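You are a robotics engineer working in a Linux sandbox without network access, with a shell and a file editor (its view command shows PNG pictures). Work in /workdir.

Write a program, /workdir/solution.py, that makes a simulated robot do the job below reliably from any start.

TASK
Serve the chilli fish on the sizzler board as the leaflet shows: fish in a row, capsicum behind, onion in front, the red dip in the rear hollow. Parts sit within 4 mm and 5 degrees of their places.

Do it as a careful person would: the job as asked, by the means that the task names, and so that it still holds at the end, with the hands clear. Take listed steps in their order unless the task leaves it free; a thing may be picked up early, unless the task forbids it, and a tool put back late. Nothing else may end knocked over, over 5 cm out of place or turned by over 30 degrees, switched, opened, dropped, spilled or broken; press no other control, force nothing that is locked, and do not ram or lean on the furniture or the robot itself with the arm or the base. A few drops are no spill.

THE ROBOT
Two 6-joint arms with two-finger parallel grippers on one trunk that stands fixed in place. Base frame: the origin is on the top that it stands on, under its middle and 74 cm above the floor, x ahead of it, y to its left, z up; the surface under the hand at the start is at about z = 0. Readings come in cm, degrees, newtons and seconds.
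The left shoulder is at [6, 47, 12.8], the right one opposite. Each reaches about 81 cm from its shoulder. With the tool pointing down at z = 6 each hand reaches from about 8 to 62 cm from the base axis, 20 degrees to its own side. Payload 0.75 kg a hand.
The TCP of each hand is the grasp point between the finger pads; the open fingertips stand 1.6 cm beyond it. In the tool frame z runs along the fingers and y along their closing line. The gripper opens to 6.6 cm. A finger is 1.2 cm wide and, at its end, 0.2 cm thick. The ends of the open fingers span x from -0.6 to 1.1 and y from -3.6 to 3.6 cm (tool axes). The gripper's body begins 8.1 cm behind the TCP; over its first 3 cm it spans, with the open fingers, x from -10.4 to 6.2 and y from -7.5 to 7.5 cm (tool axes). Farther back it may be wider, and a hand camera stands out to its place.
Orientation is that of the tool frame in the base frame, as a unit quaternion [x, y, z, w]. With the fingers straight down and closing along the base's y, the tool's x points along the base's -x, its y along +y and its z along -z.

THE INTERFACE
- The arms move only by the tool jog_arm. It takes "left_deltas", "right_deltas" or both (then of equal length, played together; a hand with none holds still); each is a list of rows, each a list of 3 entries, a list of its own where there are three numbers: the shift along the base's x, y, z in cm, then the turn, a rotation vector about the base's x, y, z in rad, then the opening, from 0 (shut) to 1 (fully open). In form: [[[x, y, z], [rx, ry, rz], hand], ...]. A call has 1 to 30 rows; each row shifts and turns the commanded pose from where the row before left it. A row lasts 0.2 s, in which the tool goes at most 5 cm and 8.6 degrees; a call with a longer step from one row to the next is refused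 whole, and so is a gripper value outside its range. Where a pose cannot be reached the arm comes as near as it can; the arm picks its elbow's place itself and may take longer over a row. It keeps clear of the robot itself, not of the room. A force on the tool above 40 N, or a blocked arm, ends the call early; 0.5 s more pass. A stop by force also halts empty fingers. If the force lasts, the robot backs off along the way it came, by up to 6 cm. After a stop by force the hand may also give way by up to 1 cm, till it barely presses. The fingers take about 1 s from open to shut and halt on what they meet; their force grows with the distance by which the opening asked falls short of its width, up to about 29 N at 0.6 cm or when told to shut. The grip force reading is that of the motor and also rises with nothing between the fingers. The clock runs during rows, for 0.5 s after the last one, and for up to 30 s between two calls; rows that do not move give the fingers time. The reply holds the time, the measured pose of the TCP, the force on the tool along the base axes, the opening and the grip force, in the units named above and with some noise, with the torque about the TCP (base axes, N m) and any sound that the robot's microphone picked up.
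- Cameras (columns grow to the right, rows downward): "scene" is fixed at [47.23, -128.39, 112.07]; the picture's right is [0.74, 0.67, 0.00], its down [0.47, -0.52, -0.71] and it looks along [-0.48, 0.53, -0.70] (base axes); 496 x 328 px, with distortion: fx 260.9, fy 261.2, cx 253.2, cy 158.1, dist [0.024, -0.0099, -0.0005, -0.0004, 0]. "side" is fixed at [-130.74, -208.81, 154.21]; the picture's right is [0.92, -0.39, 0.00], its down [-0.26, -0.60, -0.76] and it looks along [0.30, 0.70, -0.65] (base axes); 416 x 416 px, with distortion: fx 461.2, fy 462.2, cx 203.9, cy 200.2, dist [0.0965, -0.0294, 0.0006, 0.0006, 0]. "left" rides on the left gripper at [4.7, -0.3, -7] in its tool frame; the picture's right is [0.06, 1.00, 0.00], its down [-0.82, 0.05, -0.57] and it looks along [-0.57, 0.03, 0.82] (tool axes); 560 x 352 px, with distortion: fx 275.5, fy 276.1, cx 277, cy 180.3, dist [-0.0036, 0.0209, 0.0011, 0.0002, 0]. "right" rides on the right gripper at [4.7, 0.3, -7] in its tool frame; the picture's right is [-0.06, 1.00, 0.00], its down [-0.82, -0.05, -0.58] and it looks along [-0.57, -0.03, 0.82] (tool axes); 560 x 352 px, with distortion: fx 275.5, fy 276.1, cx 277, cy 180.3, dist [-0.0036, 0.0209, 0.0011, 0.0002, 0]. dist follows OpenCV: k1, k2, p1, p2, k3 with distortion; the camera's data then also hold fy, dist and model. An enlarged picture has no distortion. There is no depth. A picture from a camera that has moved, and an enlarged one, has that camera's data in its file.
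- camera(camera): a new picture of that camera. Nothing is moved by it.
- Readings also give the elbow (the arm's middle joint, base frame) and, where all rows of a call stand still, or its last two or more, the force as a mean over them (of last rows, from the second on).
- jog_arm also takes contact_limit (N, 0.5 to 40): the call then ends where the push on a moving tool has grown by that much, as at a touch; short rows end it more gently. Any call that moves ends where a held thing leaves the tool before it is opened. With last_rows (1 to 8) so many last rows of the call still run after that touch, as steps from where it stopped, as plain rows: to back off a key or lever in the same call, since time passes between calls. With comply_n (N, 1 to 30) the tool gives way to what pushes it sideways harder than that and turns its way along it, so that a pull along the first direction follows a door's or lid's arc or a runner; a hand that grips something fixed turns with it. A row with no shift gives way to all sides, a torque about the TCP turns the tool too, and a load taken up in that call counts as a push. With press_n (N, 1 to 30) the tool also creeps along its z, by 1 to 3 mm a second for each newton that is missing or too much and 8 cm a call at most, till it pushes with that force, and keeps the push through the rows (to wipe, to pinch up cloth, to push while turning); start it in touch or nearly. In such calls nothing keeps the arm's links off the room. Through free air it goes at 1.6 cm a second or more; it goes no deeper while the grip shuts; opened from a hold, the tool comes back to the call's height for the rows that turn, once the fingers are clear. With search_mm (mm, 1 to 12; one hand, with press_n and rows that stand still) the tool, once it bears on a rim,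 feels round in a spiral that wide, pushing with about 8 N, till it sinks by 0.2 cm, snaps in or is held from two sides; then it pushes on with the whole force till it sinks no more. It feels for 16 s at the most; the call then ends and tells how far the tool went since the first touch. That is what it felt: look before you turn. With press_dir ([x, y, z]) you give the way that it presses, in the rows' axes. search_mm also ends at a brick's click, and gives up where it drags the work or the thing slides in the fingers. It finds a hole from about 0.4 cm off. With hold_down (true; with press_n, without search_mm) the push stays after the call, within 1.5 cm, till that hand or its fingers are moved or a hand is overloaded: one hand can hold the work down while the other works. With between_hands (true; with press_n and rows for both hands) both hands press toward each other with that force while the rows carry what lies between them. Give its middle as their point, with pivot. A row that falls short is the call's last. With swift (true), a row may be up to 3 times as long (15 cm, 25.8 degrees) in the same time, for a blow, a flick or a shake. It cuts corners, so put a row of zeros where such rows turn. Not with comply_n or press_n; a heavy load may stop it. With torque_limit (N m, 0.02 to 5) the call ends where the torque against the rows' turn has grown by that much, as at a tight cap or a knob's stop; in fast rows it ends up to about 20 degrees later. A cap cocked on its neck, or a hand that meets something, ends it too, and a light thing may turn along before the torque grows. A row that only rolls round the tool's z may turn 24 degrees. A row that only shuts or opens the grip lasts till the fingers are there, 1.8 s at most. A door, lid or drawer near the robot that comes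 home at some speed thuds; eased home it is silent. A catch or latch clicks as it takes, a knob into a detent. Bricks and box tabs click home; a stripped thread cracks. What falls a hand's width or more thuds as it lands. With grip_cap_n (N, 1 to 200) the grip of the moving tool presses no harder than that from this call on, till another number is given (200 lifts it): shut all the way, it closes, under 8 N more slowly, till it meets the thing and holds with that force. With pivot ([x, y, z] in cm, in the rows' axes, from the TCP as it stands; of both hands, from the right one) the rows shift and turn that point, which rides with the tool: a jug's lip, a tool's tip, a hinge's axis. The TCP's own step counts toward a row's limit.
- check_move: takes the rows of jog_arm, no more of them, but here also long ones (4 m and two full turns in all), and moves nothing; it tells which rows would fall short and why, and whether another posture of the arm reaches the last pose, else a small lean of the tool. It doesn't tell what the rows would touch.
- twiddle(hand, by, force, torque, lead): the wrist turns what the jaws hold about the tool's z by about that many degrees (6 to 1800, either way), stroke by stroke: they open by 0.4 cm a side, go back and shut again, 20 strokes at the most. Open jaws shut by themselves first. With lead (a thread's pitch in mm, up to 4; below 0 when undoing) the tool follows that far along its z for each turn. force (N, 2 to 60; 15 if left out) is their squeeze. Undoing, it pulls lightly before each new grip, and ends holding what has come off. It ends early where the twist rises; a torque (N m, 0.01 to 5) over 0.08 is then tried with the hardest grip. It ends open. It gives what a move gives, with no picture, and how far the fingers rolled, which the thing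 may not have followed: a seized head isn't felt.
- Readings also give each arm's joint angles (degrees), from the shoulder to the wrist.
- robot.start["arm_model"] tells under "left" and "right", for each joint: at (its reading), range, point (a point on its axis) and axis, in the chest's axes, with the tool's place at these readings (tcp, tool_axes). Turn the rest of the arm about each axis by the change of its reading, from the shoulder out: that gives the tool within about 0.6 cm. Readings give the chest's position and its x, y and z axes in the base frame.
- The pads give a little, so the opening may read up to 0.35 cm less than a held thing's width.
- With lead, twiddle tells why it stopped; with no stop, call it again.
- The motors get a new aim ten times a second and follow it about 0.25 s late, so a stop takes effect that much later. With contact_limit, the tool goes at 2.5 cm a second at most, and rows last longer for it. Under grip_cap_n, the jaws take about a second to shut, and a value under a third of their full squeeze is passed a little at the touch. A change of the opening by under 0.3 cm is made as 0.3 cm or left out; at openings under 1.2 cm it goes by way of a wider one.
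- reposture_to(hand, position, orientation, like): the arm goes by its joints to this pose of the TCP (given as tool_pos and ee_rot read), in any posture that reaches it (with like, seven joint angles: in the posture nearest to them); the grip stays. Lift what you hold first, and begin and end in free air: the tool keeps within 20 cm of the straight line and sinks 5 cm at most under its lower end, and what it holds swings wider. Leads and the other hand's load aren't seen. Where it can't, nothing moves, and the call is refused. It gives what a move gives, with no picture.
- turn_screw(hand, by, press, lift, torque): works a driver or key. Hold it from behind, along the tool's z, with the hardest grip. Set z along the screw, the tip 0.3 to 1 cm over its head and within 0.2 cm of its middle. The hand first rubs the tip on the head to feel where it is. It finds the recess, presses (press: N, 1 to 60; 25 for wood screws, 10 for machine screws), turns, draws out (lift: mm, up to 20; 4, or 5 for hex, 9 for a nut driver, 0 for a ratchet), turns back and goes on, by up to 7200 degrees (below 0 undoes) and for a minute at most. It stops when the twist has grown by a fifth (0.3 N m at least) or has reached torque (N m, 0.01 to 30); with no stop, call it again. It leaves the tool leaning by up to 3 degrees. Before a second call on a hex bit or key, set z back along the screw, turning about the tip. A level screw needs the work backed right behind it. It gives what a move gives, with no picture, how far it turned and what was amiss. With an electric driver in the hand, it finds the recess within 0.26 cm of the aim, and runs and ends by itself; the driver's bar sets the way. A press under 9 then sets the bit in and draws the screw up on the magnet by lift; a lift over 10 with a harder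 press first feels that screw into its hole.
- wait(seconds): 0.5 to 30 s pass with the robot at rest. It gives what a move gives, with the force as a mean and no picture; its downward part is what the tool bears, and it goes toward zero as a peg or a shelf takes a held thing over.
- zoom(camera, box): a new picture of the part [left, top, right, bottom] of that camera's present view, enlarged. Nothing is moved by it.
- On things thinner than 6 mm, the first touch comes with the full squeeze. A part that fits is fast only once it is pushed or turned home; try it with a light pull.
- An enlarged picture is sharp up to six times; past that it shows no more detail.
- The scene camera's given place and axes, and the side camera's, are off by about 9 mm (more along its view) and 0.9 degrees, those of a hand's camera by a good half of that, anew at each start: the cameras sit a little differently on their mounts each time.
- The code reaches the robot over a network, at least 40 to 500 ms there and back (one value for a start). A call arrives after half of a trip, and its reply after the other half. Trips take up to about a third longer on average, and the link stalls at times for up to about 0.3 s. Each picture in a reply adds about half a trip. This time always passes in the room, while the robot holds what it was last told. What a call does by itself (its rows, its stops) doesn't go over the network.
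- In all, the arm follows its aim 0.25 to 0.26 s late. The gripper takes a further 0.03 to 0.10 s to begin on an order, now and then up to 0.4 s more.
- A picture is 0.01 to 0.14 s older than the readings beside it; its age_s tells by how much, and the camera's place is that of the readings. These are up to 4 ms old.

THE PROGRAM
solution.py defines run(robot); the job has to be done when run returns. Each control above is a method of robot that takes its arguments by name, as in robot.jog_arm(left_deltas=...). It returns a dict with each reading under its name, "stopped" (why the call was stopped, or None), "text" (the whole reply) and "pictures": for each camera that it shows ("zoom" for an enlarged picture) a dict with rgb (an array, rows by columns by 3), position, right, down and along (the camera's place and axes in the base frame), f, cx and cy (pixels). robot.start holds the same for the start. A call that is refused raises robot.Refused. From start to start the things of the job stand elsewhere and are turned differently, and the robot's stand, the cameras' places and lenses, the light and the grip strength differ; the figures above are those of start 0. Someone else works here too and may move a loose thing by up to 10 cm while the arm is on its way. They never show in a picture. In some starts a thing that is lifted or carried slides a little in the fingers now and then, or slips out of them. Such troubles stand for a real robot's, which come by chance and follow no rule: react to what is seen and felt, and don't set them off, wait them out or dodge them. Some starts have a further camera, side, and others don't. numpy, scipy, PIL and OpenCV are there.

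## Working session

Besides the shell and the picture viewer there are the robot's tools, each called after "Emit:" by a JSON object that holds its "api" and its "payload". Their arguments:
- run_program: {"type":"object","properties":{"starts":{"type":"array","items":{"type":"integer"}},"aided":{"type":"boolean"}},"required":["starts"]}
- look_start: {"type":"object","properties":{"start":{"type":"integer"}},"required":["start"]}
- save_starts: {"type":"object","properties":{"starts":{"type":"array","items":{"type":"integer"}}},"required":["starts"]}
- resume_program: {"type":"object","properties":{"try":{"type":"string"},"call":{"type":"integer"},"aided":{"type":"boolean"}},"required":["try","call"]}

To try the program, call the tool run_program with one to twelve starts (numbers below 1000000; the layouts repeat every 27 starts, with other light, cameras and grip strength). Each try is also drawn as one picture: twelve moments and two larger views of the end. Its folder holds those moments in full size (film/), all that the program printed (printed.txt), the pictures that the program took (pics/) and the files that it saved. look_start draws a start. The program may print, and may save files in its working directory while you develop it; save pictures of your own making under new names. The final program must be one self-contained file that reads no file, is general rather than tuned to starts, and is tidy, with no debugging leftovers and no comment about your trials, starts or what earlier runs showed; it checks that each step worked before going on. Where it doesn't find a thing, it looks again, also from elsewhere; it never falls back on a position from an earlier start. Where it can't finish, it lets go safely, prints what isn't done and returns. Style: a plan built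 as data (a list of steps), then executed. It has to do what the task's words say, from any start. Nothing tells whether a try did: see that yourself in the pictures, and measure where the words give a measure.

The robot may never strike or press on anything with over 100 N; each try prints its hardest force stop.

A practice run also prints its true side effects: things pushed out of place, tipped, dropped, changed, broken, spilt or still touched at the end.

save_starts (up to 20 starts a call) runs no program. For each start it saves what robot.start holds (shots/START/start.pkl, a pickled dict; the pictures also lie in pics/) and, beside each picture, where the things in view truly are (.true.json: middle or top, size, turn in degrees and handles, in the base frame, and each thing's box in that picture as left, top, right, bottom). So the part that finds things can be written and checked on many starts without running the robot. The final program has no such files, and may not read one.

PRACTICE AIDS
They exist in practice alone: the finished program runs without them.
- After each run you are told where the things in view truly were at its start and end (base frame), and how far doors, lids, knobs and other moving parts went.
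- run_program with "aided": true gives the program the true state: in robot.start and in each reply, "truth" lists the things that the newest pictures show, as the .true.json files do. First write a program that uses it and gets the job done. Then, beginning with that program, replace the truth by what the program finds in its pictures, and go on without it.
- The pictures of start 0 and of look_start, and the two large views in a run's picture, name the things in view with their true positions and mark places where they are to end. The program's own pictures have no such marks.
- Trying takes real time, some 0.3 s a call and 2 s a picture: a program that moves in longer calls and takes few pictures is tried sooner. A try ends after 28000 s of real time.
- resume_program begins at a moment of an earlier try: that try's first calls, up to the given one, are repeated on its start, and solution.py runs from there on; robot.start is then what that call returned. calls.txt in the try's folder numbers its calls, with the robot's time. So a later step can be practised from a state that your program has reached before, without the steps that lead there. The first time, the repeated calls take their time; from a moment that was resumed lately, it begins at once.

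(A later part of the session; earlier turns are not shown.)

View /workdir/pics/m.png

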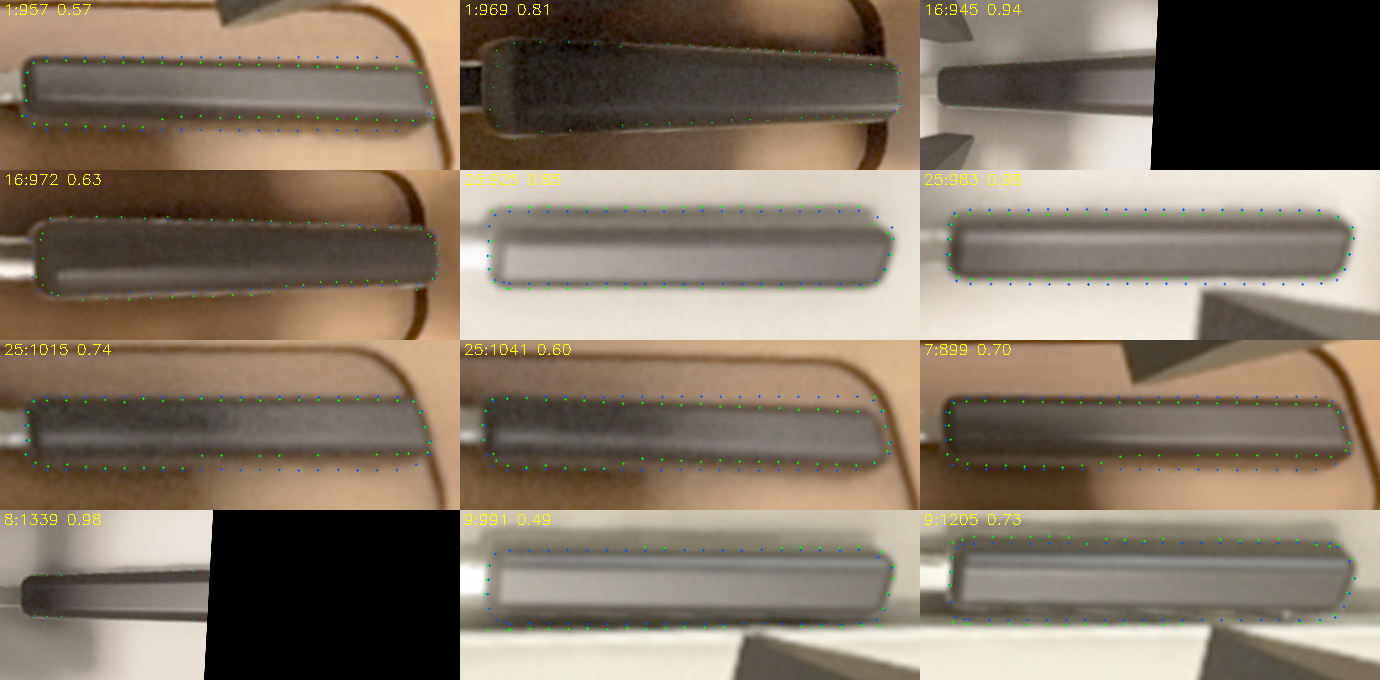

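```bash
cd /workdir; wc -l src/*.py; cat src/10_geom.py src/20_arm.py
```

```text
   95 src/10_geom.py
  188 src/20_arm.py
  183 src/30_view.py
  167 src/40_shapes.py
  115 src/45_sight.py
   68 src/50_calib.py
  125 src/55_kinds.py
  175 src/60_scene.py
   80 src/65_route.py
  382 src/70_work.py
   26 src/80_plan.py
 1604 total
import collections
import contextlib
import copy

import cv2
import numpy as np
from scipy import ndimage
from scipy.spatial.transform import Rotation


# ------------------------------------------------------------------ geometry
# Poses are 4 x 4 matrices in cm; yaws are in degrees.

UP = np.array([0.0, 0.0, 1.0])
DOWN = np.diag([-1.0, 1.0, -1.0])


def turn(rotvec):
    return cv2.Rodrigues(np.asarray(rotvec, float))[0]


def rotvec_of(matrix):
    return Rotation.from_matrix(matrix[:3, :3]).as_rotvec()


def pose(position=(0, 0, 0), rotation=np.eye(3)):
    result = np.eye(4)
    result[:3, :3], result[:3, 3] = rotation, position
    return result


def flat(x=0.0, y=0.0, z=0.0, yaw=0.0):
    """The pose of something that stands level."""
    return pose((x, y, z), turn(UP * np.radians(yaw)))


def inverse(frame):
    return pose(-frame[:3, :3].T @ frame[:3, 3], frame[:3, :3].T)


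def place(frame, points):
    return np.asarray(points, float) @ frame[:3, :3].T + frame[:3, 3]


def moved(frames, shift):
    result = np.array(frames)
    result[..., :3, 3] += shift
    return result


def offset(frame, goal):
    """Shift and rotation vector from one pose to another, along the base axes."""
    return np.r_[goal[:3, 3] - frame[:3, 3], cv2.Rodrigues(goal[:3, :3] @ frame[:3, :3].T)[0].ravel()]


def apart(first, second):
    """The level distance between two poses."""
    return np.linalg.norm(first[:2, 3] - second[:2, 3])


def shifted(frame, step):
    """A pose moved by a shift and a rotation vector about its origin, both along the base axes."""
    return pose(frame[:3, 3] + step[:3], turn(step[3:]) @ frame[:3, :3])


def yaw_of(frame):
    return np.degrees(np.arctan2(frame[1, 0] - frame[0, 1], frame[0, 0] + frame[1, 1]))


def tilt_of(frame):
    return np.degrees(np.arccos(np.clip(frame[2, 2], -1, 1)))


def levelled(frame, pivot):
    """A pose set level by turning it about one of its points."""
    return flat(*place(frame, pivot), yaw_of(frame)) @ pose(-np.asarray(pivot, float))


def wrap(angle, period=360.0):
    return (angle + period / 2) % period - period / 2


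def unit(vectors):
    return vectors / (np.linalg.norm(vectors, axis=-1, keepdims=True) + 1e-12)


def at_height(points, z):
    return np.c_[points, np.zeros(len(points)) + z]


def tool_pose(position, yaw=0.0, lean=0.0):
    """Fingers down, the camera looking toward yaw; lean tips the fingers that way."""
    return pose(position, turn(UP * np.radians(yaw)) @ turn([0, -np.radians(lean), 0]) @ DOWN)


# ------------------------------------------------------------------ the arms

JOINTS = [0, 1, 3, 4, 5, 6]
FULL_GAP = 6.6
FULL_SPAN = 59.3
STILL = [[0, 0, 0], [0, 0, 0]]


class Trouble(Exception):
    """A step did not work; the message says why."""


def camera_pose(picture):
    axes = np.transpose([picture["right"], picture["down"], picture["along"]])
    return pose(picture["position"], Rotation.from_matrix(axes).as_matrix())


class Arm:
    """One arm. Its pose follows from the readings, the calibrated joint bias and the drift seen on the spot."""

    def __init__(self, robot, side):
        self.robot, self.side = robot, side
        self.sign = 1 if side == "left" else -1
        model = robot.start["arm_model"][side]
        chest = np.array(robot.start["chest position"], float)
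        self.rest = np.radians(model["at"])[JOINTS]
        self.range = np.radians(model["range"])[JOINTS]
        self.points = np.array(model["point"])[JOINTS] + chest
        self.axes = unit(np.array(model["axis"], float)[JOINTS])
        self.tool = pose(model["tcp"] + chest, Rotation.from_matrix(np.transpose(model["tool_axes"])).as_matrix())
        self.shoulder = self.points[1]
        self.upper, self.fore, self.hand = np.linalg.norm(
            np.diff([*self.points[[1, 2, 4]], self.tool[:3, 3]], axis=0), axis=1)
        self.bias = np.zeros(6)
        self.drift = np.eye(4)
        self.slack = np.zeros(6)
        self.grip = 1.0
        self.read(robot.start)
        self.given_mount = inverse(self.pose) @ camera_pose(robot.start["pictures"][side])
        self.mount = self.given_mount

    def forward(self, q):
        """The tool's pose, and a point and the axis of each joint."""
        frame, points, axes = np.eye(4), [], []
        for point, axis, angle in zip(self.points, self.axes, q - self.rest):
            points.append(frame[:3, :3] @ point + frame[:3, 3])
            axes.append(frame[:3, :3] @ axis)
            rotation = turn(axis * angle)
            frame = frame @ pose(point - rotation @ point, rotation)
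        return frame @ self.tool, np.array(points), np.array(axes)

    def solve(self, goal, q):
        """Joint angles for a pose, and whether they reach it within the joints' limits."""
        q = np.array(q, float)
        for _ in range(40):
            frame, points, axes = self.forward(q)
            error = offset(frame, goal) * [1, 1, 1, 20, 20, 20]
            if np.abs(error).max() < 1e-3:
                break
            jacobian = np.vstack([np.cross(axes, frame[:3, 3] - points).T, 20 * axes.T])
            step = np.linalg.solve(jacobian.T @ jacobian + 0.05 * np.eye(6), jacobian.T @ error)
            q += step * min(1, 0.3 / np.abs(step).max())
        return q, np.minimum(q - self.range[:, 0], self.range[:, 1] - q).min() > 0.01 and np.abs(error).max() < 0.03

    def behind(self, tools, distance):
        """The point that lies so far up the hand, seen from the shoulder."""
        return tools[..., :3, 3] - distance * tools[..., :3, 2] - self.shoulder

    def wrist(self, tools):
        """For poses: how far the wrist is from the shoulder, and by how many degrees it is bent and rolled."""
        wrist = self.behind(tools, self.hand)
        span = np.linalg.norm(wrist, axis=-1, keepdims=True)
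        bend = np.arccos(np.clip((span ** 2 + self.fore ** 2 - self.upper ** 2) / (2 * span * self.fore), -1, 1))
        slope = np.arcsin(wrist[..., 2:] / span) - bend
        forearm = np.concatenate([unit(wrist[..., :2]) * np.cos(slope), np.sin(slope)], -1)
        x, y, z = np.moveaxis((forearm[..., None] * tools[..., :3, :3]).sum(-2), -1, 0)
        return span[..., 0], np.degrees(np.arccos(np.clip(z, -1, 1))), np.degrees(np.arctan2(-y, -x))

    def strain(self, tools):
        """How near poses are to the edge of the reach: 0 well inside, 1 at the edge, infinite beyond."""
        span, pitch, roll = self.wrist(tools)
        near = 15.3 + 2.7 * np.minimum(1, 2 * np.abs(np.sin(np.radians(roll))))
        body = np.linalg.norm(self.behind(tools, 9)[..., :2], axis=-1)
        worst = np.max([1 + (span - FULL_SPAN) / 5, 1 + (pitch - 119) / 14, 1 + (20 - pitch) / 15,
                        1 + (np.abs(roll) - 160) / 20, 1 + (near - body) / 3], axis=0)
        return np.where(worst > 1, np.inf, np.maximum(worst, 0) ** 2)

    def drawn_in(self, tool):
        """A pose moved toward the shoulder or away from it till the arm reaches it."""
        wrist, body = self.behind(tool, self.hand), self.behind(tool, 9)
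        outward = max(18 - np.hypot(*body[:2]), 0) - max(np.linalg.norm(wrist) - FULL_SPAN, 0) * 1.1
        return moved(tool, outward * unit(body * [1, 1, 0]))

    def bearing(self, tool, distance=0):
        x, y, _ = self.behind(tool, distance)
        return np.degrees(np.arctan2(y, x))

    def way(self, goal, step):
        """Poses along the straight way to a pose, turning the way round that the wrist can."""
        ends = self.pose, goal
        rough = [self.bearing(tool, self.hand) + self.wrist(tool)[2] for tool in ends]
        yaws = [yaw + wrap(yaw_of(tool @ pose(rotation=DOWN)) - yaw) for tool, yaw in zip(ends, rough)]
        leans = [rotvec_of(inverse(tool_pose(UP, yaw)) @ tool) for tool, yaw in zip(ends, yaws)]
        rolls = [yaw - self.bearing(tool) for tool, yaw in zip(ends, yaws)]
        spots = [tool[:3, 3] for tool in ends]
        angle = abs(yaws[1] - yaws[0]) + np.degrees(np.linalg.norm(leans[1] - leans[0]))
        count = int(np.ceil(max(np.linalg.norm(spots[1] - spots[0]) / step, angle / min(6.0, 3 * step), 1)))
        tools = []
        for share in np.arange(count + 1) / count:
            spot, roll, lean = (a + share * (b - a) for a, b in (spots, rolls, leans))
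            tools.append(tool_pose(spot, roll + self.bearing(pose(spot))) @ pose(rotation=turn(lean)))
        return tools

    def read(self, reply):
        side = self.side
        read = pose(reply[side + "_tool_pos"], Rotation.from_quat(reply[side + "_ee_rot"]).as_matrix())
        self.reading = self.solve(read, np.radians(reply[side + "_joint angles"])[JOINTS])[0]
        self.gap = reply[side + "_finger_gap"]
        self.force = np.array(reply[side + "_contact_force"])
        self.reply = reply

    @property
    def pose(self):
        return self.drift @ self.forward(self.reading + self.bias)[0]

    def send(self, rows, **options):
        reply = self.robot.jog_arm(**{self.side + "_deltas": rows}, **options)
        self.read(reply)
        return reply["stopped"]

    def dead_band(self, q):
        """By how much the command leads each joint in the middle of its dead band, and half that band's width."""
        reach = np.hypot(*(self.forward(q)[1][4] - self.shoulder)[:2])
        return (np.radians([0, -0.1 - 0.025 * reach, -0.45, 0, 0, 0]),
                np.radians([0.12, 0.18 + 0.02 * reach, 0.36, 0.06, 0.12, 0.14]))

    def follow(self, tools, rest=1):
        """Passes through poses, leading each joint by its friction, then stands still for some rows."""
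        before, slack, run, rows = self.reading, self.slack, np.zeros(6), []
        sag, band = self.dead_band(before)
        aim = self.forward(before + sag + slack * band)[0]
        for tool in tools:
            q, reached = self.solve(inverse(self.drift) @ tool, before + self.bias)
            if not reached:
                raise Trouble("a pose is out of the %s arm's reach" % self.side)
            q -= self.bias
            push = np.clip((q - before) / np.radians(0.08), -1, 1)
            slack = slack + np.abs(push) * (np.sign(push) - slack)
            run = np.where(run * push > -1e-9, run, 0) + q - before
            sag, band = self.dead_band(q)
            step = offset(aim, self.forward(q + sag + slack * band)[0])
            pieces = int(max(np.linalg.norm(step[:3]) / 4.8, np.linalg.norm(step[3:]) / 0.145)) + 1
            rows += [[list(step[:3] / pieces), list(step[3:] / pieces), self.grip]] * pieces
            aim, before = shifted(aim, step), q
        rows += [STILL + [self.grip]] * rest
        for first in range(0, len(rows), 30):
            stopped = self.send(rows[first:first + 30])
            if stopped:
                self.slack = np.ones(6) * [0, 1, 1, 0, 0, 0]
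                raise Trouble("the %s arm was stopped (%s)" % (self.side, stopped))
        excess = self.reading - before
        run = np.degrees(run + excess)
        self.slack = np.where((run * slack > 0.15) | (np.abs(run) > 1), np.sign(run), np.clip(slack - excess / band, -1, 1))

    def miss(self, goal):
        return np.abs(offset(self.pose, goal) * [1, 1, 1, 6, 6, 6]).max()

    def go(self, goal, step=3.0, within=1.0, tries=4):
        """Moves straight to a pose, by step cm a row, and goes on till it is within so many cm."""
        for _ in range(tries):
            self.follow(self.way(goal, step)[1:], 1 if within > 0.3 else 4)
            if self.miss(goal) < within:
                return
        if self.miss(goal) > within + 0.5:
            raise Trouble("the %s hand does not get where it should" % self.side)

    def set_gap(self, gap, **options):
        self.grip = float(np.clip(gap / FULL_GAP, 0, 1))
        self.send([STILL + [self.grip]] * 3, **options)

    def open(self):
        if self.grip < 1:
            self.set_gap(FULL_GAP)

    def look(self):
        return View(self.robot.camera(camera=self.side)["pictures"][self.side], self)
```

```bash
cd /workdir; cat src/30_view.py src/40_shapes.py src/45_sight.py
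```

```text
# ------------------------------------------------------------------ pictures

# One shut finger in the tool frame: up its outer edge, the tip's corners, up its inner edge.
FINGER = np.array([[1.595, 1.715, -2.027], [0.916, 0.1, 1.473], [0.916, 0, 1.473],
                   [-0.073, 0, 1.473], [-2.318, 0.626, -4.527]])
KNUCKLE = np.array([[2.3, 0.15, -3.85], [2.3, 9.0, -3.85], [0.5, 9.0, -5.5], [0.5, 0.15, -5.5]])


def finger_points(points, gap, side):
    return (points + [0, gap / 2, 0]) * [1, side, 1]


def ramp(values, low, high):
    return np.clip((values - low) / (high - low), 0, 1)


def sample(image, pixels, outside=None):
    options = {"mode": "nearest"} if outside is None else {"cval": outside}
    return ndimage.map_coordinates(image, [pixels[..., 1], pixels[..., 0]], np.float32, order=1, **options)


class View:
    """A hand camera's picture without distortion, with the camera's place and colour maps."""

    def __init__(self, picture, arm):
        self.arm, self.gap = arm, arm.gap
        self.focal, self.centre = picture["f"], np.array([picture["cx"], picture["cy"]])
        lens = np.array([[self.focal, 0, self.centre[0]], [0, picture.get("fy", self.focal), self.centre[1]], [0, 0, 1]])
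        ideal = lens.copy()
        ideal[1, 1] = self.focal
        self.size = picture["rgb"].shape[1::-1]
        maps = cv2.initUndistortRectifyMap(lens, np.array(picture.get("dist", [0] * 5), float), None, ideal,
                                           self.size, cv2.CV_32FC1)
        rgb = cv2.remap(np.ascontiguousarray(picture["rgb"]), *maps, cv2.INTER_LINEAR, borderMode=cv2.BORDER_REPLICATE)
        self.pixels = rgb
        self.reading = arm.solve(camera_pose(picture) @ inverse(arm.given_mount), arm.reading)[0]
        self.maps = {}
        self.update()

    def update(self):
        """Takes up the arm's present calibration and drift."""
        self.tool = self.arm.drift @ self.arm.forward(self.reading + self.arm.bias)[0]
        self.frame = self.tool @ self.arm.mount
        mask = np.zeros(self.size[::-1], np.uint8)
        for side in (1, -1):
            edge = self.project(place(self.tool, finger_points(FINGER, self.gap, side)))
            outline = [edge[1] + 9 * (edge[0] - edge[1]), *edge[1:4], edge[3] + 9 * (edge[4] - edge[3])]
            cv2.fillPoly(mask, [np.int32(outline)], 1)
            cv2.fillPoly(mask, [np.int32(self.project(place(self.tool, finger_points(KNUCKLE, self.gap, side))))], 1)
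        self.hidden = cv2.dilate(mask, np.ones((7, 7), np.uint8))

    @property
    def eye(self):
        return self.frame[:3, 3]

    def local(self, points):
        return (points - self.eye) @ self.frame[:3, :3]

    def project(self, points):
        local = self.local(points)
        return local[..., :2] / np.maximum(local[..., 2:], 0.5) * self.focal + self.centre

    def ground(self, pixels, z):
        """Where the rays through pixels meet the level z."""
        flat_rays = (np.asarray(pixels, float) - self.centre) / self.focal
        rays = flat_rays @ self.frame[:3, :2].T + self.frame[:3, 2]
        return self.eye + rays * ((z - self.eye[2]) / np.minimum(rays[..., 2:], -0.02))

    def sees(self, points):
        return sample(self.hidden, self.project(points), 1) < 0.5

    def slope(self, points, normals):
        """How fast the pixels of points move along their normals as the points move."""
        local = self.local(points)
        depth = np.maximum(local[:, 2:], 0.5)
        rates = np.c_[normals, -(normals * local[:, :2]).sum(1, keepdims=True) / depth] * self.focal / depth
        return rates @ self.frame[:3, :3].T

    def normals(self, points, tangents):
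        """Unit vectors in the picture across an edge: outward, for an outline that runs anticlockwise."""
        along = unit(self.project(points + 0.01 * tangents) - self.project(points))
        return np.c_[-along[:, 1], along[:, 0]]

    def colour(self, name):
        if name not in self.maps:
            self.maps = {name: np.float32(COLOURS[name](Tones(self)))}
        return self.maps[name]


class Tones:
    """The ratios of a view's colours, which do not change with brightness."""

    def __init__(self, view):
        self.rgb, self.hidden = cv2.GaussianBlur(np.float32(view.pixels), (0, 0), 0.8), view.hidden
        red, green, blue = cv2.split(np.log(self.rgb + 8))
        self.warm = red - blue                                  # follows the colour of the light
        self.pink = red - green + 0.6 * (blue - green)          # hardly depends on it
        self.yellow = green - blue
        self.light = green


def wood_map(tones):
    """Warmer than the table top, which is what the palest part of a picture shows."""
    lit = (tones.hidden < 0.5) & (tones.light > np.log(50)) & (tones.light < np.log(245)) & (np.abs(tones.pink) < 0.2)
    pale = np.clip(np.percentile(tones.warm[lit], 12), 0.1, 0.5) if lit.sum() > 500 else 0.3
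    return 1.5 * ramp(tones.warm, pale, pale + 0.8) * ramp(tones.pink, -0.3, -0.15)


def closed(field, size=9):
    """Fills the streaks that highlights cut into a colour."""
    kernel = cv2.getStructuringElement(cv2.MORPH_ELLIPSE, (size, size))
    return cv2.morphologyEx(field, cv2.MORPH_CLOSE, kernel)


def deep_map(tones):
    """Much darker than what lies round it."""
    return ramp(closed(tones.light, 61) - tones.light, 0.4, 0.8)


def tray_map(tones):
    """Less warm than what lies round it."""
    warm = np.clip(tones.warm, -0.1, 0.6)
    return ramp(cv2.GaussianBlur(warm, (0, 0), 12) - cv2.GaussianBlur(warm, (0, 0), 1.5), -0.025, 0.025)


def band(values, low, high, soft=0.05):
    return ramp(values, low - soft, low + soft) * ramp(-values, -high - soft, -high + soft)


COLOURS = {
    # Maps that fall off sharply at a thing's edge.
    "wood": wood_map,
    "pale": lambda tones: ramp(-cv2.GaussianBlur(tones.warm, (0, 0), 1), -0.65, 0) * 5,
    "dark": lambda tones: ramp(-tones.rgb.max(2), -140, 0) * 1.5,
    "red": lambda tones: closed(ramp(tones.pink, 0.1, 0.42)),
    "purple": lambda tones: closed(ramp(tones.pink, 0.25, 0.7)),
    "green": lambda tones: closed(ramp(tones.yellow - tones.warm, 0.05, 0.6)),
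    "bright red": lambda tones: ramp(tones.pink, 0.5, 0.95),
    "flesh": lambda tones: closed(tones.yellow, 7) * 2,
    "leaf": lambda tones: ramp(tones.rgb[..., 1], 0, 200) * 1.5 * ramp(-tones.pink, -0.15, 0.0),
    "light": lambda tones: tones.light,
    # Maps that tell the kinds of things apart.
    "is wood": lambda tones: ramp(wood_map(tones), 0, 0.85),
    "is tray": tray_map,
    "is leaf": lambda tones: band(tones.pink, -0.7, -0.08, 0.03),
    "is fish": lambda tones: closed(ramp(tones.pink, 0.25, 0.35) * ramp(tones.yellow, 0.0, 0.1), 5),
    "is capsicum": lambda tones: closed(ramp(-tones.pink, 0.7, 0.9), 5),
    "is onion": lambda tones: closed(ramp(tones.pink, 0.35, 0.5) * ramp(-tones.yellow, -0.05, 0.05), 5),
    "is chilli": lambda tones: ramp(tones.pink, 0.7, 0.85) * ramp(tones.yellow, 0.0, 0.1),
    "is soy": lambda tones: deep_map(tones) * band(tones.pink, 0.1, 0.45),
    "is lime": lambda tones: closed(band(tones.pink, -1.0, -0.12, 0.03), 5),
    "is handle": lambda tones: deep_map(tones) * band(tones.pink, -0.15, 0.15),
    "is cloth": lambda tones: ramp(tones.yellow, 0.6, 0.8) * band(tones.pink, -0.7, 0.2),
}


def find_edges(view, field, points, normals, reach, blocked=None):
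    """Seeks where a map falls off along the normals. Gives which points are in view, which were found, and where."""
    pixels = view.project(points)
    steps = np.arange(-reach - 1, reach + 1.01, 0.5)
    lines = pixels[:, None] + steps[:, None] * normals[:, None]
    covered = sample(view.hidden if blocked is None else blocked, lines, 1) > 0.05
    fall = -np.gradient(sample(field, lines), axis=1) * 2
    fall[ndimage.maximum_filter1d(covered, 3, axis=1)] = 0
    best = (fall * (1 - 0.5 * np.abs(steps) / (reach + 1))).argmax(1)
    rows = np.arange(len(best))
    peak = fall[rows, best]
    weights = np.clip(fall - 0.5 * peak[:, None], 0, None) * (np.abs(steps - steps[best, None]) < 3)
    shift = (weights * steps).sum(1) / (weights.sum(1) + 1e-9)
    near_cover = ndimage.maximum_filter1d(covered, 7, axis=1)
    visible = ~near_cover[:, len(steps) // 2]
    found = (peak > 0.06) & ~near_cover[rows, best] & (best > 0) & (best < len(steps) - 1)
    return visible, found, pixels + shift[:, None] * normals


def robust_step(jacobian, errors, scale, prior_errors, prior_sigma):
    """One Gauss-Newton step that discounts pixel errors beyond scale and keeps near a prior."""
    weights = 1 / (1 + (errors / scale) ** 2) / max(scale, 1.5) ** 2
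    stiffness = 1 / np.asarray(prior_sigma, float) ** 2
    normal = jacobian.T @ (jacobian * weights[:, None]) + np.diag(stiffness)
    return -np.linalg.solve(normal, jacobian.T @ (weights * errors) + stiffness * prior_errors)


# ------------------------------------------------------------------ shapes
# Each shape's origin lies under its middle. outline() tells what a view should show of its edge:
# points of the shape, and their outward normals in the picture. Its fringe is by how many pixels
# its colour reaches beyond that edge.

def table(text, columns):
    return np.array(text.split(), float).reshape(-1, columns) / 100


def circle(radius, count=48):
    angles = np.linspace(0, 2 * np.pi, count + 1)
    return radius * np.c_[np.cos(angles), np.sin(angles)]


def resample(polygon, spacing):
    """Evenly spaced points round a polygon, and their tangents."""
    closed = np.vstack([polygon, polygon[:1]])
    way = np.r_[0, np.cumsum(np.linalg.norm(np.diff(closed, axis=0), axis=1))]
    marks = np.arange(spacing / 2, way[-1], spacing)
    before, points, after = (np.transpose([np.interp((marks + shift) % way[-1], way, axis) for axis in closed.T])
                             for shift in (-0.1, 0, 0.1))
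    return points, unit(after - before)


def rounded_box(length, width, radius):
    arcs = [circle(radius, 32)[8 * k:8 * k + 9] + [x * (length / 2 - radius), y * (width / 2 - radius)]
            for k, (x, y) in enumerate(((1, 1), (-1, 1), (-1, -1), (1, -1)))]
    return np.vstack(arcs)


def block(x, y, z):
    return np.stack(np.meshgrid(x, y, z), -1).reshape(-1, 3).astype(float)


def toward_eye(points, eye, z):
    """Where the lines from points to the eye pass the level z."""
    return points + (eye - points) * ((z - points[:, 2:]) / (eye[2] - points[:, 2:]))


class Patch:
    """A level patch of one colour."""

    def __init__(self, polygon, z, colour, spacing=0.5, fringe=0.0):
        points, tangents = resample(polygon, spacing)
        self.points, self.tangents = at_height(points, z), at_height(tangents, 0)
        self.colour, self.fringe = colour, fringe

    def shown(self, eye):
        return self.points, self.tangents

    def outline(self, view, frame):
        points, tangents = self.shown(place(inverse(frame), view.eye))
        return points, view.normals(place(frame, points), tangents @ frame[:3, :3].T)


class Slab(Patch):
    """An upright slab: of a side that faces the camera, the lower edge bounds it."""

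    def shown(self, eye):
        facing = ((eye - self.points) * np.cross(self.tangents, UP)).sum(1) > 0
        return self.points * np.where(facing[:, None], [1, 1, 0], 1), self.tangents


class Leaf(Patch):
    """The cabbage leaf, as far as the dish's wall lets it show."""

    def shown(self, eye):
        clear = (np.abs(toward_eye(self.points, eye, 2.0)[:, :2]) < [11.0, 6.6]).all(1)
        return self.points[clear], self.tangents[clear]


class Dip(Patch):
    """The surface of a dip, as far as it shows through the mouth of its glass."""
    radius, level, top = 2.43, 2.5, 3.4

    def __init__(self, mouth, colour, fringe):
        super().__init__(circle(self.radius), self.level, colour, 0.3, fringe)
        self.mouth, self.rim = mouth, Patch(circle(mouth), self.top, colour, 0.3)

    def shown(self, eye):
        far = np.hypot(*toward_eye(self.points, eye, self.top)[:, :2].T) < self.mouth
        near = np.hypot(*toward_eye(self.rim.points, eye, self.level)[:, :2].T) < self.radius
        return np.r_[self.points[far], self.rim.points[near]], np.r_[self.tangents[far], self.rim.tangents[near]]


class Skin:
    """A curved surface of one colour: a grid whose rows run anticlockwise and follow each other upward."""

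    def __init__(self, grid, colour, fringe):
        self.points, self.colour, self.fringe = np.reshape(grid, (-1, 3)), colour, fringe
        index = np.arange(len(self.points)).reshape(np.shape(grid)[:2])
        self.faces = np.stack([index[:-1, :-1], index[:-1, 1:], index[1:, 1:], index[1:, :-1]], -1).reshape(-1, 4)

    def outline(self, view, frame):
        pixels, count = np.clip(view.project(place(frame, self.points)), -2000, 2000), len(self.points)
        first, second = (pixels[self.faces[:, k + 2]] - pixels[self.faces[:, k]] for k in (0, 1))
        faces = self.faces[first[:, 0] * second[:, 1] < first[:, 1] * second[:, 0]]
        mask = np.zeros(view.size[::-1], np.uint8)
        for corners in np.int32(np.round(pixels * 16))[faces]:
            cv2.fillConvexPoly(mask, corners, 1, shift=4)
        start, end = faces.ravel(), np.roll(faces, -1, 1).ravel()
        along = pixels[end] - pixels[start]
        normals = unit(along @ [[0, 1], [-1, 0]])
        keep = ~np.isin(start * count + end, end * count + start) & (np.linalg.norm(along, axis=1) > 0.5)
        keep &= sample(mask, (pixels[start] + pixels[end]) / 2 + 2 * normals, 0) == 0
        return (self.points[start[keep]] + self.points[end[keep]]) / 2, normals[keep]


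# A fish piece's radii as shares of an ellipsoid's: 40 round each of 8 latitudes.
FISH_RADII = table("""
    113 120 123 132 138 130 122 120 117 111 104 102 100 101 104 109 115 117 115 114
    111 115 118 114 117 120 121 116 106 109 115 113 114 120 134 132 120 114 110 106
     97 107 112 114 128 125 116 112 104  98  95  95  92  95  98 100 101 101 100 100
     97  97  97 100 104 105 106 104  98  95  98 100 104 117 125 120 113 105 100  96
     87  92  99 101 105 105 100  98  92  90  90  91  91  93  93  93  97  98  97  94
     89  88  88  90  94  99  98  99  91  88  90  93  97 120 123 106 103  99  93  90
     86  86  92  96  98  97  94  95  92  93  93  96  93  92  94  95  98 100  99 102
     96  90  91  89  98 106 104 103  96  90  92  93  95  99 104 101  95  93  91  87
     87  89  94 100 102 100 100 102 102 102  99  98  91  97 100 101 104 116 113 104
    102  94  94  93 100 114 118 114 108  96  98 100 104 106 103 102  98  95  92  87
     95 102 108 111 109 110 115 120 113 108 107 104  96 100 102 104 110 114 121 119
    103 100  99  99 101 107 110 110 110 104  99 102 109 113 111 105 102 100  98  96
    111 113 115 120 122 126 125 121 115 108 102  99  97 101 105 108 113 118 123 121
    111 109 107 106 104 102 103 103 105 106 102  99 102 107 109 107 109 109 109 110
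    105 106 107 108 109 110 110 109 107 104 102 100  98  99 101 103 105 107 110 109
    106 104 103 102 101 100 100 101 102 102 101 100 101 102 103 102 103 104 104 105
""", 40)

LEAF_EDGE = table("""
     927 -309   918 -192   940 -117   974   83   984  205   959  244   891  303   884  323   882  373   869  394
     847  407   737  427   716  447   690  490   646  510   465  507   315  534   160  544  -176  540  -292  525
    -431  494  -638  497  -667  487  -731  441  -860  427  -885  417  -899  398  -894  306  -942  243  -956  198
    -890 -172  -898 -209  -927 -272  -932 -307  -911 -341  -845 -383  -828 -447  -802 -470  -755 -478  -633 -471
    -595 -478  -518 -509  -463 -517  -152 -497   177 -504   406 -532   488 -533   545 -520   627 -486   731 -479
     776 -469   798 -448   804 -390   812 -376   900 -338
""", 2)


def fish_skin():
    latitudes = np.radians([-42, -28, -12, 4, 19, 33, 48, 66, 90])
    radii = np.pad(np.r_[FISH_RADII, np.full((1, 40), 0.95)], ((0, 0), (0, 1)), "wrap")
    sphere = np.array([at_height(circle(np.cos(angle), 40), np.sin(angle)) for angle in latitudes])
    return Skin(sphere * radii[..., None] * [2.3, 1.55, 1.22] + [0.04, 0.08, 1.22], "red", -1.0)


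CHUNK_CORNERS = np.array([[-1.23, -0.93], [1.21, -1.23], [-1.905, 0.99], [1.905, 1.23]])


def chunk_skin(colour, fringe):
    """The skin of a vegetable chunk arches over its four corners."""
    narrow, wide = (np.linspace(*ends, 13) for ends in (CHUNK_CORNERS[:2], CHUNK_CORNERS[2:]))
    arch = 1.705 - 0.885 * np.linspace(-1, 1, 13) ** 2
    return Skin([at_height(row, arch) for row in np.linspace(narrow, wide, 8)], colour, fringe)


def handle_skin():
    square = resample(np.array([[-20, -4], [20, -4], [20, 4], [-20, 4]]), 2)[0] / [20, 4]
    square = np.vstack([square, square[:1]])
    profile = (0.08, 0), (0, 0.2), (0, 1.22), (0.15, 1.42), (0.665, 1.42)
    return Skin([at_height(square * [4.335 - inset, 0.665 - inset] + [5.035, 0], z) for inset, z in profile],
                "dark", 1.5)


BOARD_SHAPE = Slab(rounded_box(36.6, 22.0, 1.3), 2.0, "wood")
BOWL_SHAPE = Patch(circle(1.0) * [2.7, 1.9] + [-6.7, 0], 1.0, "light")


# ------------------------------------------------------------------ finding and measuring

Match = collections.namedtuple("Match", "points normals pixels expected")
Fit = collections.namedtuple("Fit", "frame share count doubt")


def match_outline(shape, view, frame, reach, blocked=None):
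    """Pairs the outline of a shape at a pose with the edges that a view shows near it."""
    points, normals = shape.outline(view, frame)
    visible, found, pixels = find_edges(view, view.colour(shape.colour), place(frame, points), normals, reach, blocked)
    return Match(points[found], normals[found], pixels[found], visible.sum())


def cover(view, clouds):
    """The pixels behind the fingers and behind other things, which are given as convex clouds of points."""
    mask = np.zeros(view.hidden.shape, np.uint8)
    for cloud in clouds:
        if view.local(cloud)[:, 2].mean() > 2:
            cv2.fillConvexPoly(mask, cv2.convexHull(np.int32(np.clip(view.project(cloud), -20000, 20000))), 1)
    return np.maximum(view.hidden, cv2.dilate(mask, np.ones((5, 5), np.uint8)))


def fit(shape, views, guess, sigma, reach=0.5, others=(), pivot=(0, 0, 0)):
    """The pose at which a shape's outline lies on the edges in some views, within reach cm of a guess.

    sigma tells how far the guess may be off at the shape's pivot: three shifts and three turns (rad).
    The result also tells what share of the outline in view fits, how many of its points are in view,
    and by how many cm a pixel's error could move the pivot sideways.
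    """
    frame, about, fringe = guess, pose(pivot), shape.fringe
    scales = [view.focal / np.linalg.norm(view.eye - place(guess, pivot)) for view in views]
    covers = [cover(view, others) for view in views]
    for width in (reach, reach, reach / 2, min(reach / 3, 0.2), 0.12):
        reaches = [max(3, round(width * scale)) for scale in scales]
        matches = [match_outline(shape, view, frame, *rest) for view, *rest in zip(views, reaches, covers)]
        for _ in range(2):
            blocks, errors = [], []
            for view, match in zip(views, matches):
                points = place(frame, match.points)
                slope = view.slope(points, match.normals)
                blocks.append(np.c_[slope, np.cross(points - place(frame, pivot), slope), np.ones(len(points))])
                errors.append(((view.project(points) - match.pixels) * match.normals).sum(1) + fringe)
            errors = np.concatenate(errors)
            prior = np.r_[offset(guess @ about, frame @ about), fringe - shape.fringe]
            step = robust_step(np.vstack(blocks), errors, max(reaches) / 3, prior, [*sigma, 0.4])
            frame, fringe = shifted(frame @ about, step[:6]) @ inverse(about), fringe + step[6]
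    fitting = np.exp(-0.5 * (errors / max(1.3, 0.06 * max(scales))) ** 2)
    jacobian = np.vstack(blocks) * fitting[:, None]
    spread = np.linalg.inv(jacobian.T @ jacobian + np.diag(np.r_[sigma, 0.4] ** -2))[:2, :2]
    count = sum(match.expected for match in matches)
    return Fit(frame, fitting.sum() / max(count, 20), count, np.linalg.norm(spread, 2) ** 0.5)


class Trace:
    """The outline of a thing just as one view showed it. It holds for later views from the same side."""
    fringe = 0.0

    def __init__(self, shape, view, frame, others):
        match = match_outline(shape, view, frame, 4, cover(view, others))
        rays = at_height((match.pixels - view.centre) / view.focal, 1)
        self.points = place(inverse(frame) @ view.frame, rays * view.local(place(frame, match.points))[:, 2:])
        self.normals, self.colour = match.normals, shape.colour

    def outline(self, view, frame):
        return self.points, self.normals


def edge_strength(shape, views, frame):
    """How clearly an outline shows as an edge, whether the inside is the darker or the lighter."""
    strengths = [0.0]
    for view in views:
        points, normals = shape.outline(view, frame)
        points = place(frame, points)
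        steps = np.arange(-4, 4.1)[:, None] * view.focal / np.linalg.norm(view.eye - frame[:3, 3]) / 12
        lines = view.project(points)[:, None] + steps * normals[:, None]
        strengths += list(np.abs(np.diff(sample(view.colour(shape.colour), lines))).max(1)[view.sees(points)])
    return np.percentile(strengths, 35)


class Overhead:
    """A map of one colour seen from above, pieced together from views."""
    cell = 0.4
    grid = np.stack(np.broadcast_arrays(*np.meshgrid(np.arange(8, 62, cell), np.arange(-72, 76, cell)), 0.0), -1)

    def __init__(self, views, colour, heights):
        points = self.grid + np.asarray(heights)[..., None] * UP
        total, self.seen = np.zeros(points.shape[:2]), np.zeros(points.shape[:2])
        for view in views:
            pixels = view.project(points)
            steep = np.clip(unit(view.eye - points)[..., 2] - 0.45, 0, 1)
            weight = (sample(view.hidden, pixels, 1) < 0.5) * steep ** 4
            total += weight * sample(view.colour(colour), pixels)
            self.seen += weight
        self.value = total / (self.seen + 1e-12)

    def find(self, length, width, yaws, count, border=1.1):
        """The level poses at which the colour best fills a box and not its border, each with its score up to 1."""
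        votes = ((2 * self.value - 1) * (self.seen > 1e-7)).astype(np.float32)
        half = int((np.hypot(length, width) / 2 + border) / self.cell) + 2
        grid = np.stack(np.meshgrid(*[np.arange(-half, half + 1) * self.cell] * 2), -1)
        radius, scores = min(length / 2, width / 2, 2.5), []
        for yaw in yaws:
            local = np.abs(grid @ flat(yaw=yaw)[:2, :2]) - [length / 2 - radius, width / 2 - radius]
            beyond = np.linalg.norm(np.maximum(local, 0), axis=-1) + np.minimum(local.max(-1), 0) - radius
            inside, outside = (beyond < 0) & (beyond > -3), (beyond > border / 3) & (beyond < border * 4 / 3)
            kernel = np.float32(inside / inside.sum() - outside / outside.sum()) / 2
            scores.append(cv2.filter2D(votes, -1, kernel, borderType=cv2.BORDER_CONSTANT))
        best, turns, found = np.max(scores, 0), np.argmax(scores, 0), []
        for _ in range(count):
            spot = np.unravel_index(best.argmax(), best.shape)
            found.append((flat(*self.grid[spot][:2], 0, yaws[turns[spot]]), best[spot]))
            best[np.linalg.norm(self.grid - self.grid[spot], axis=-1) < max(2.6, length / 2)] = -1
        return found
```

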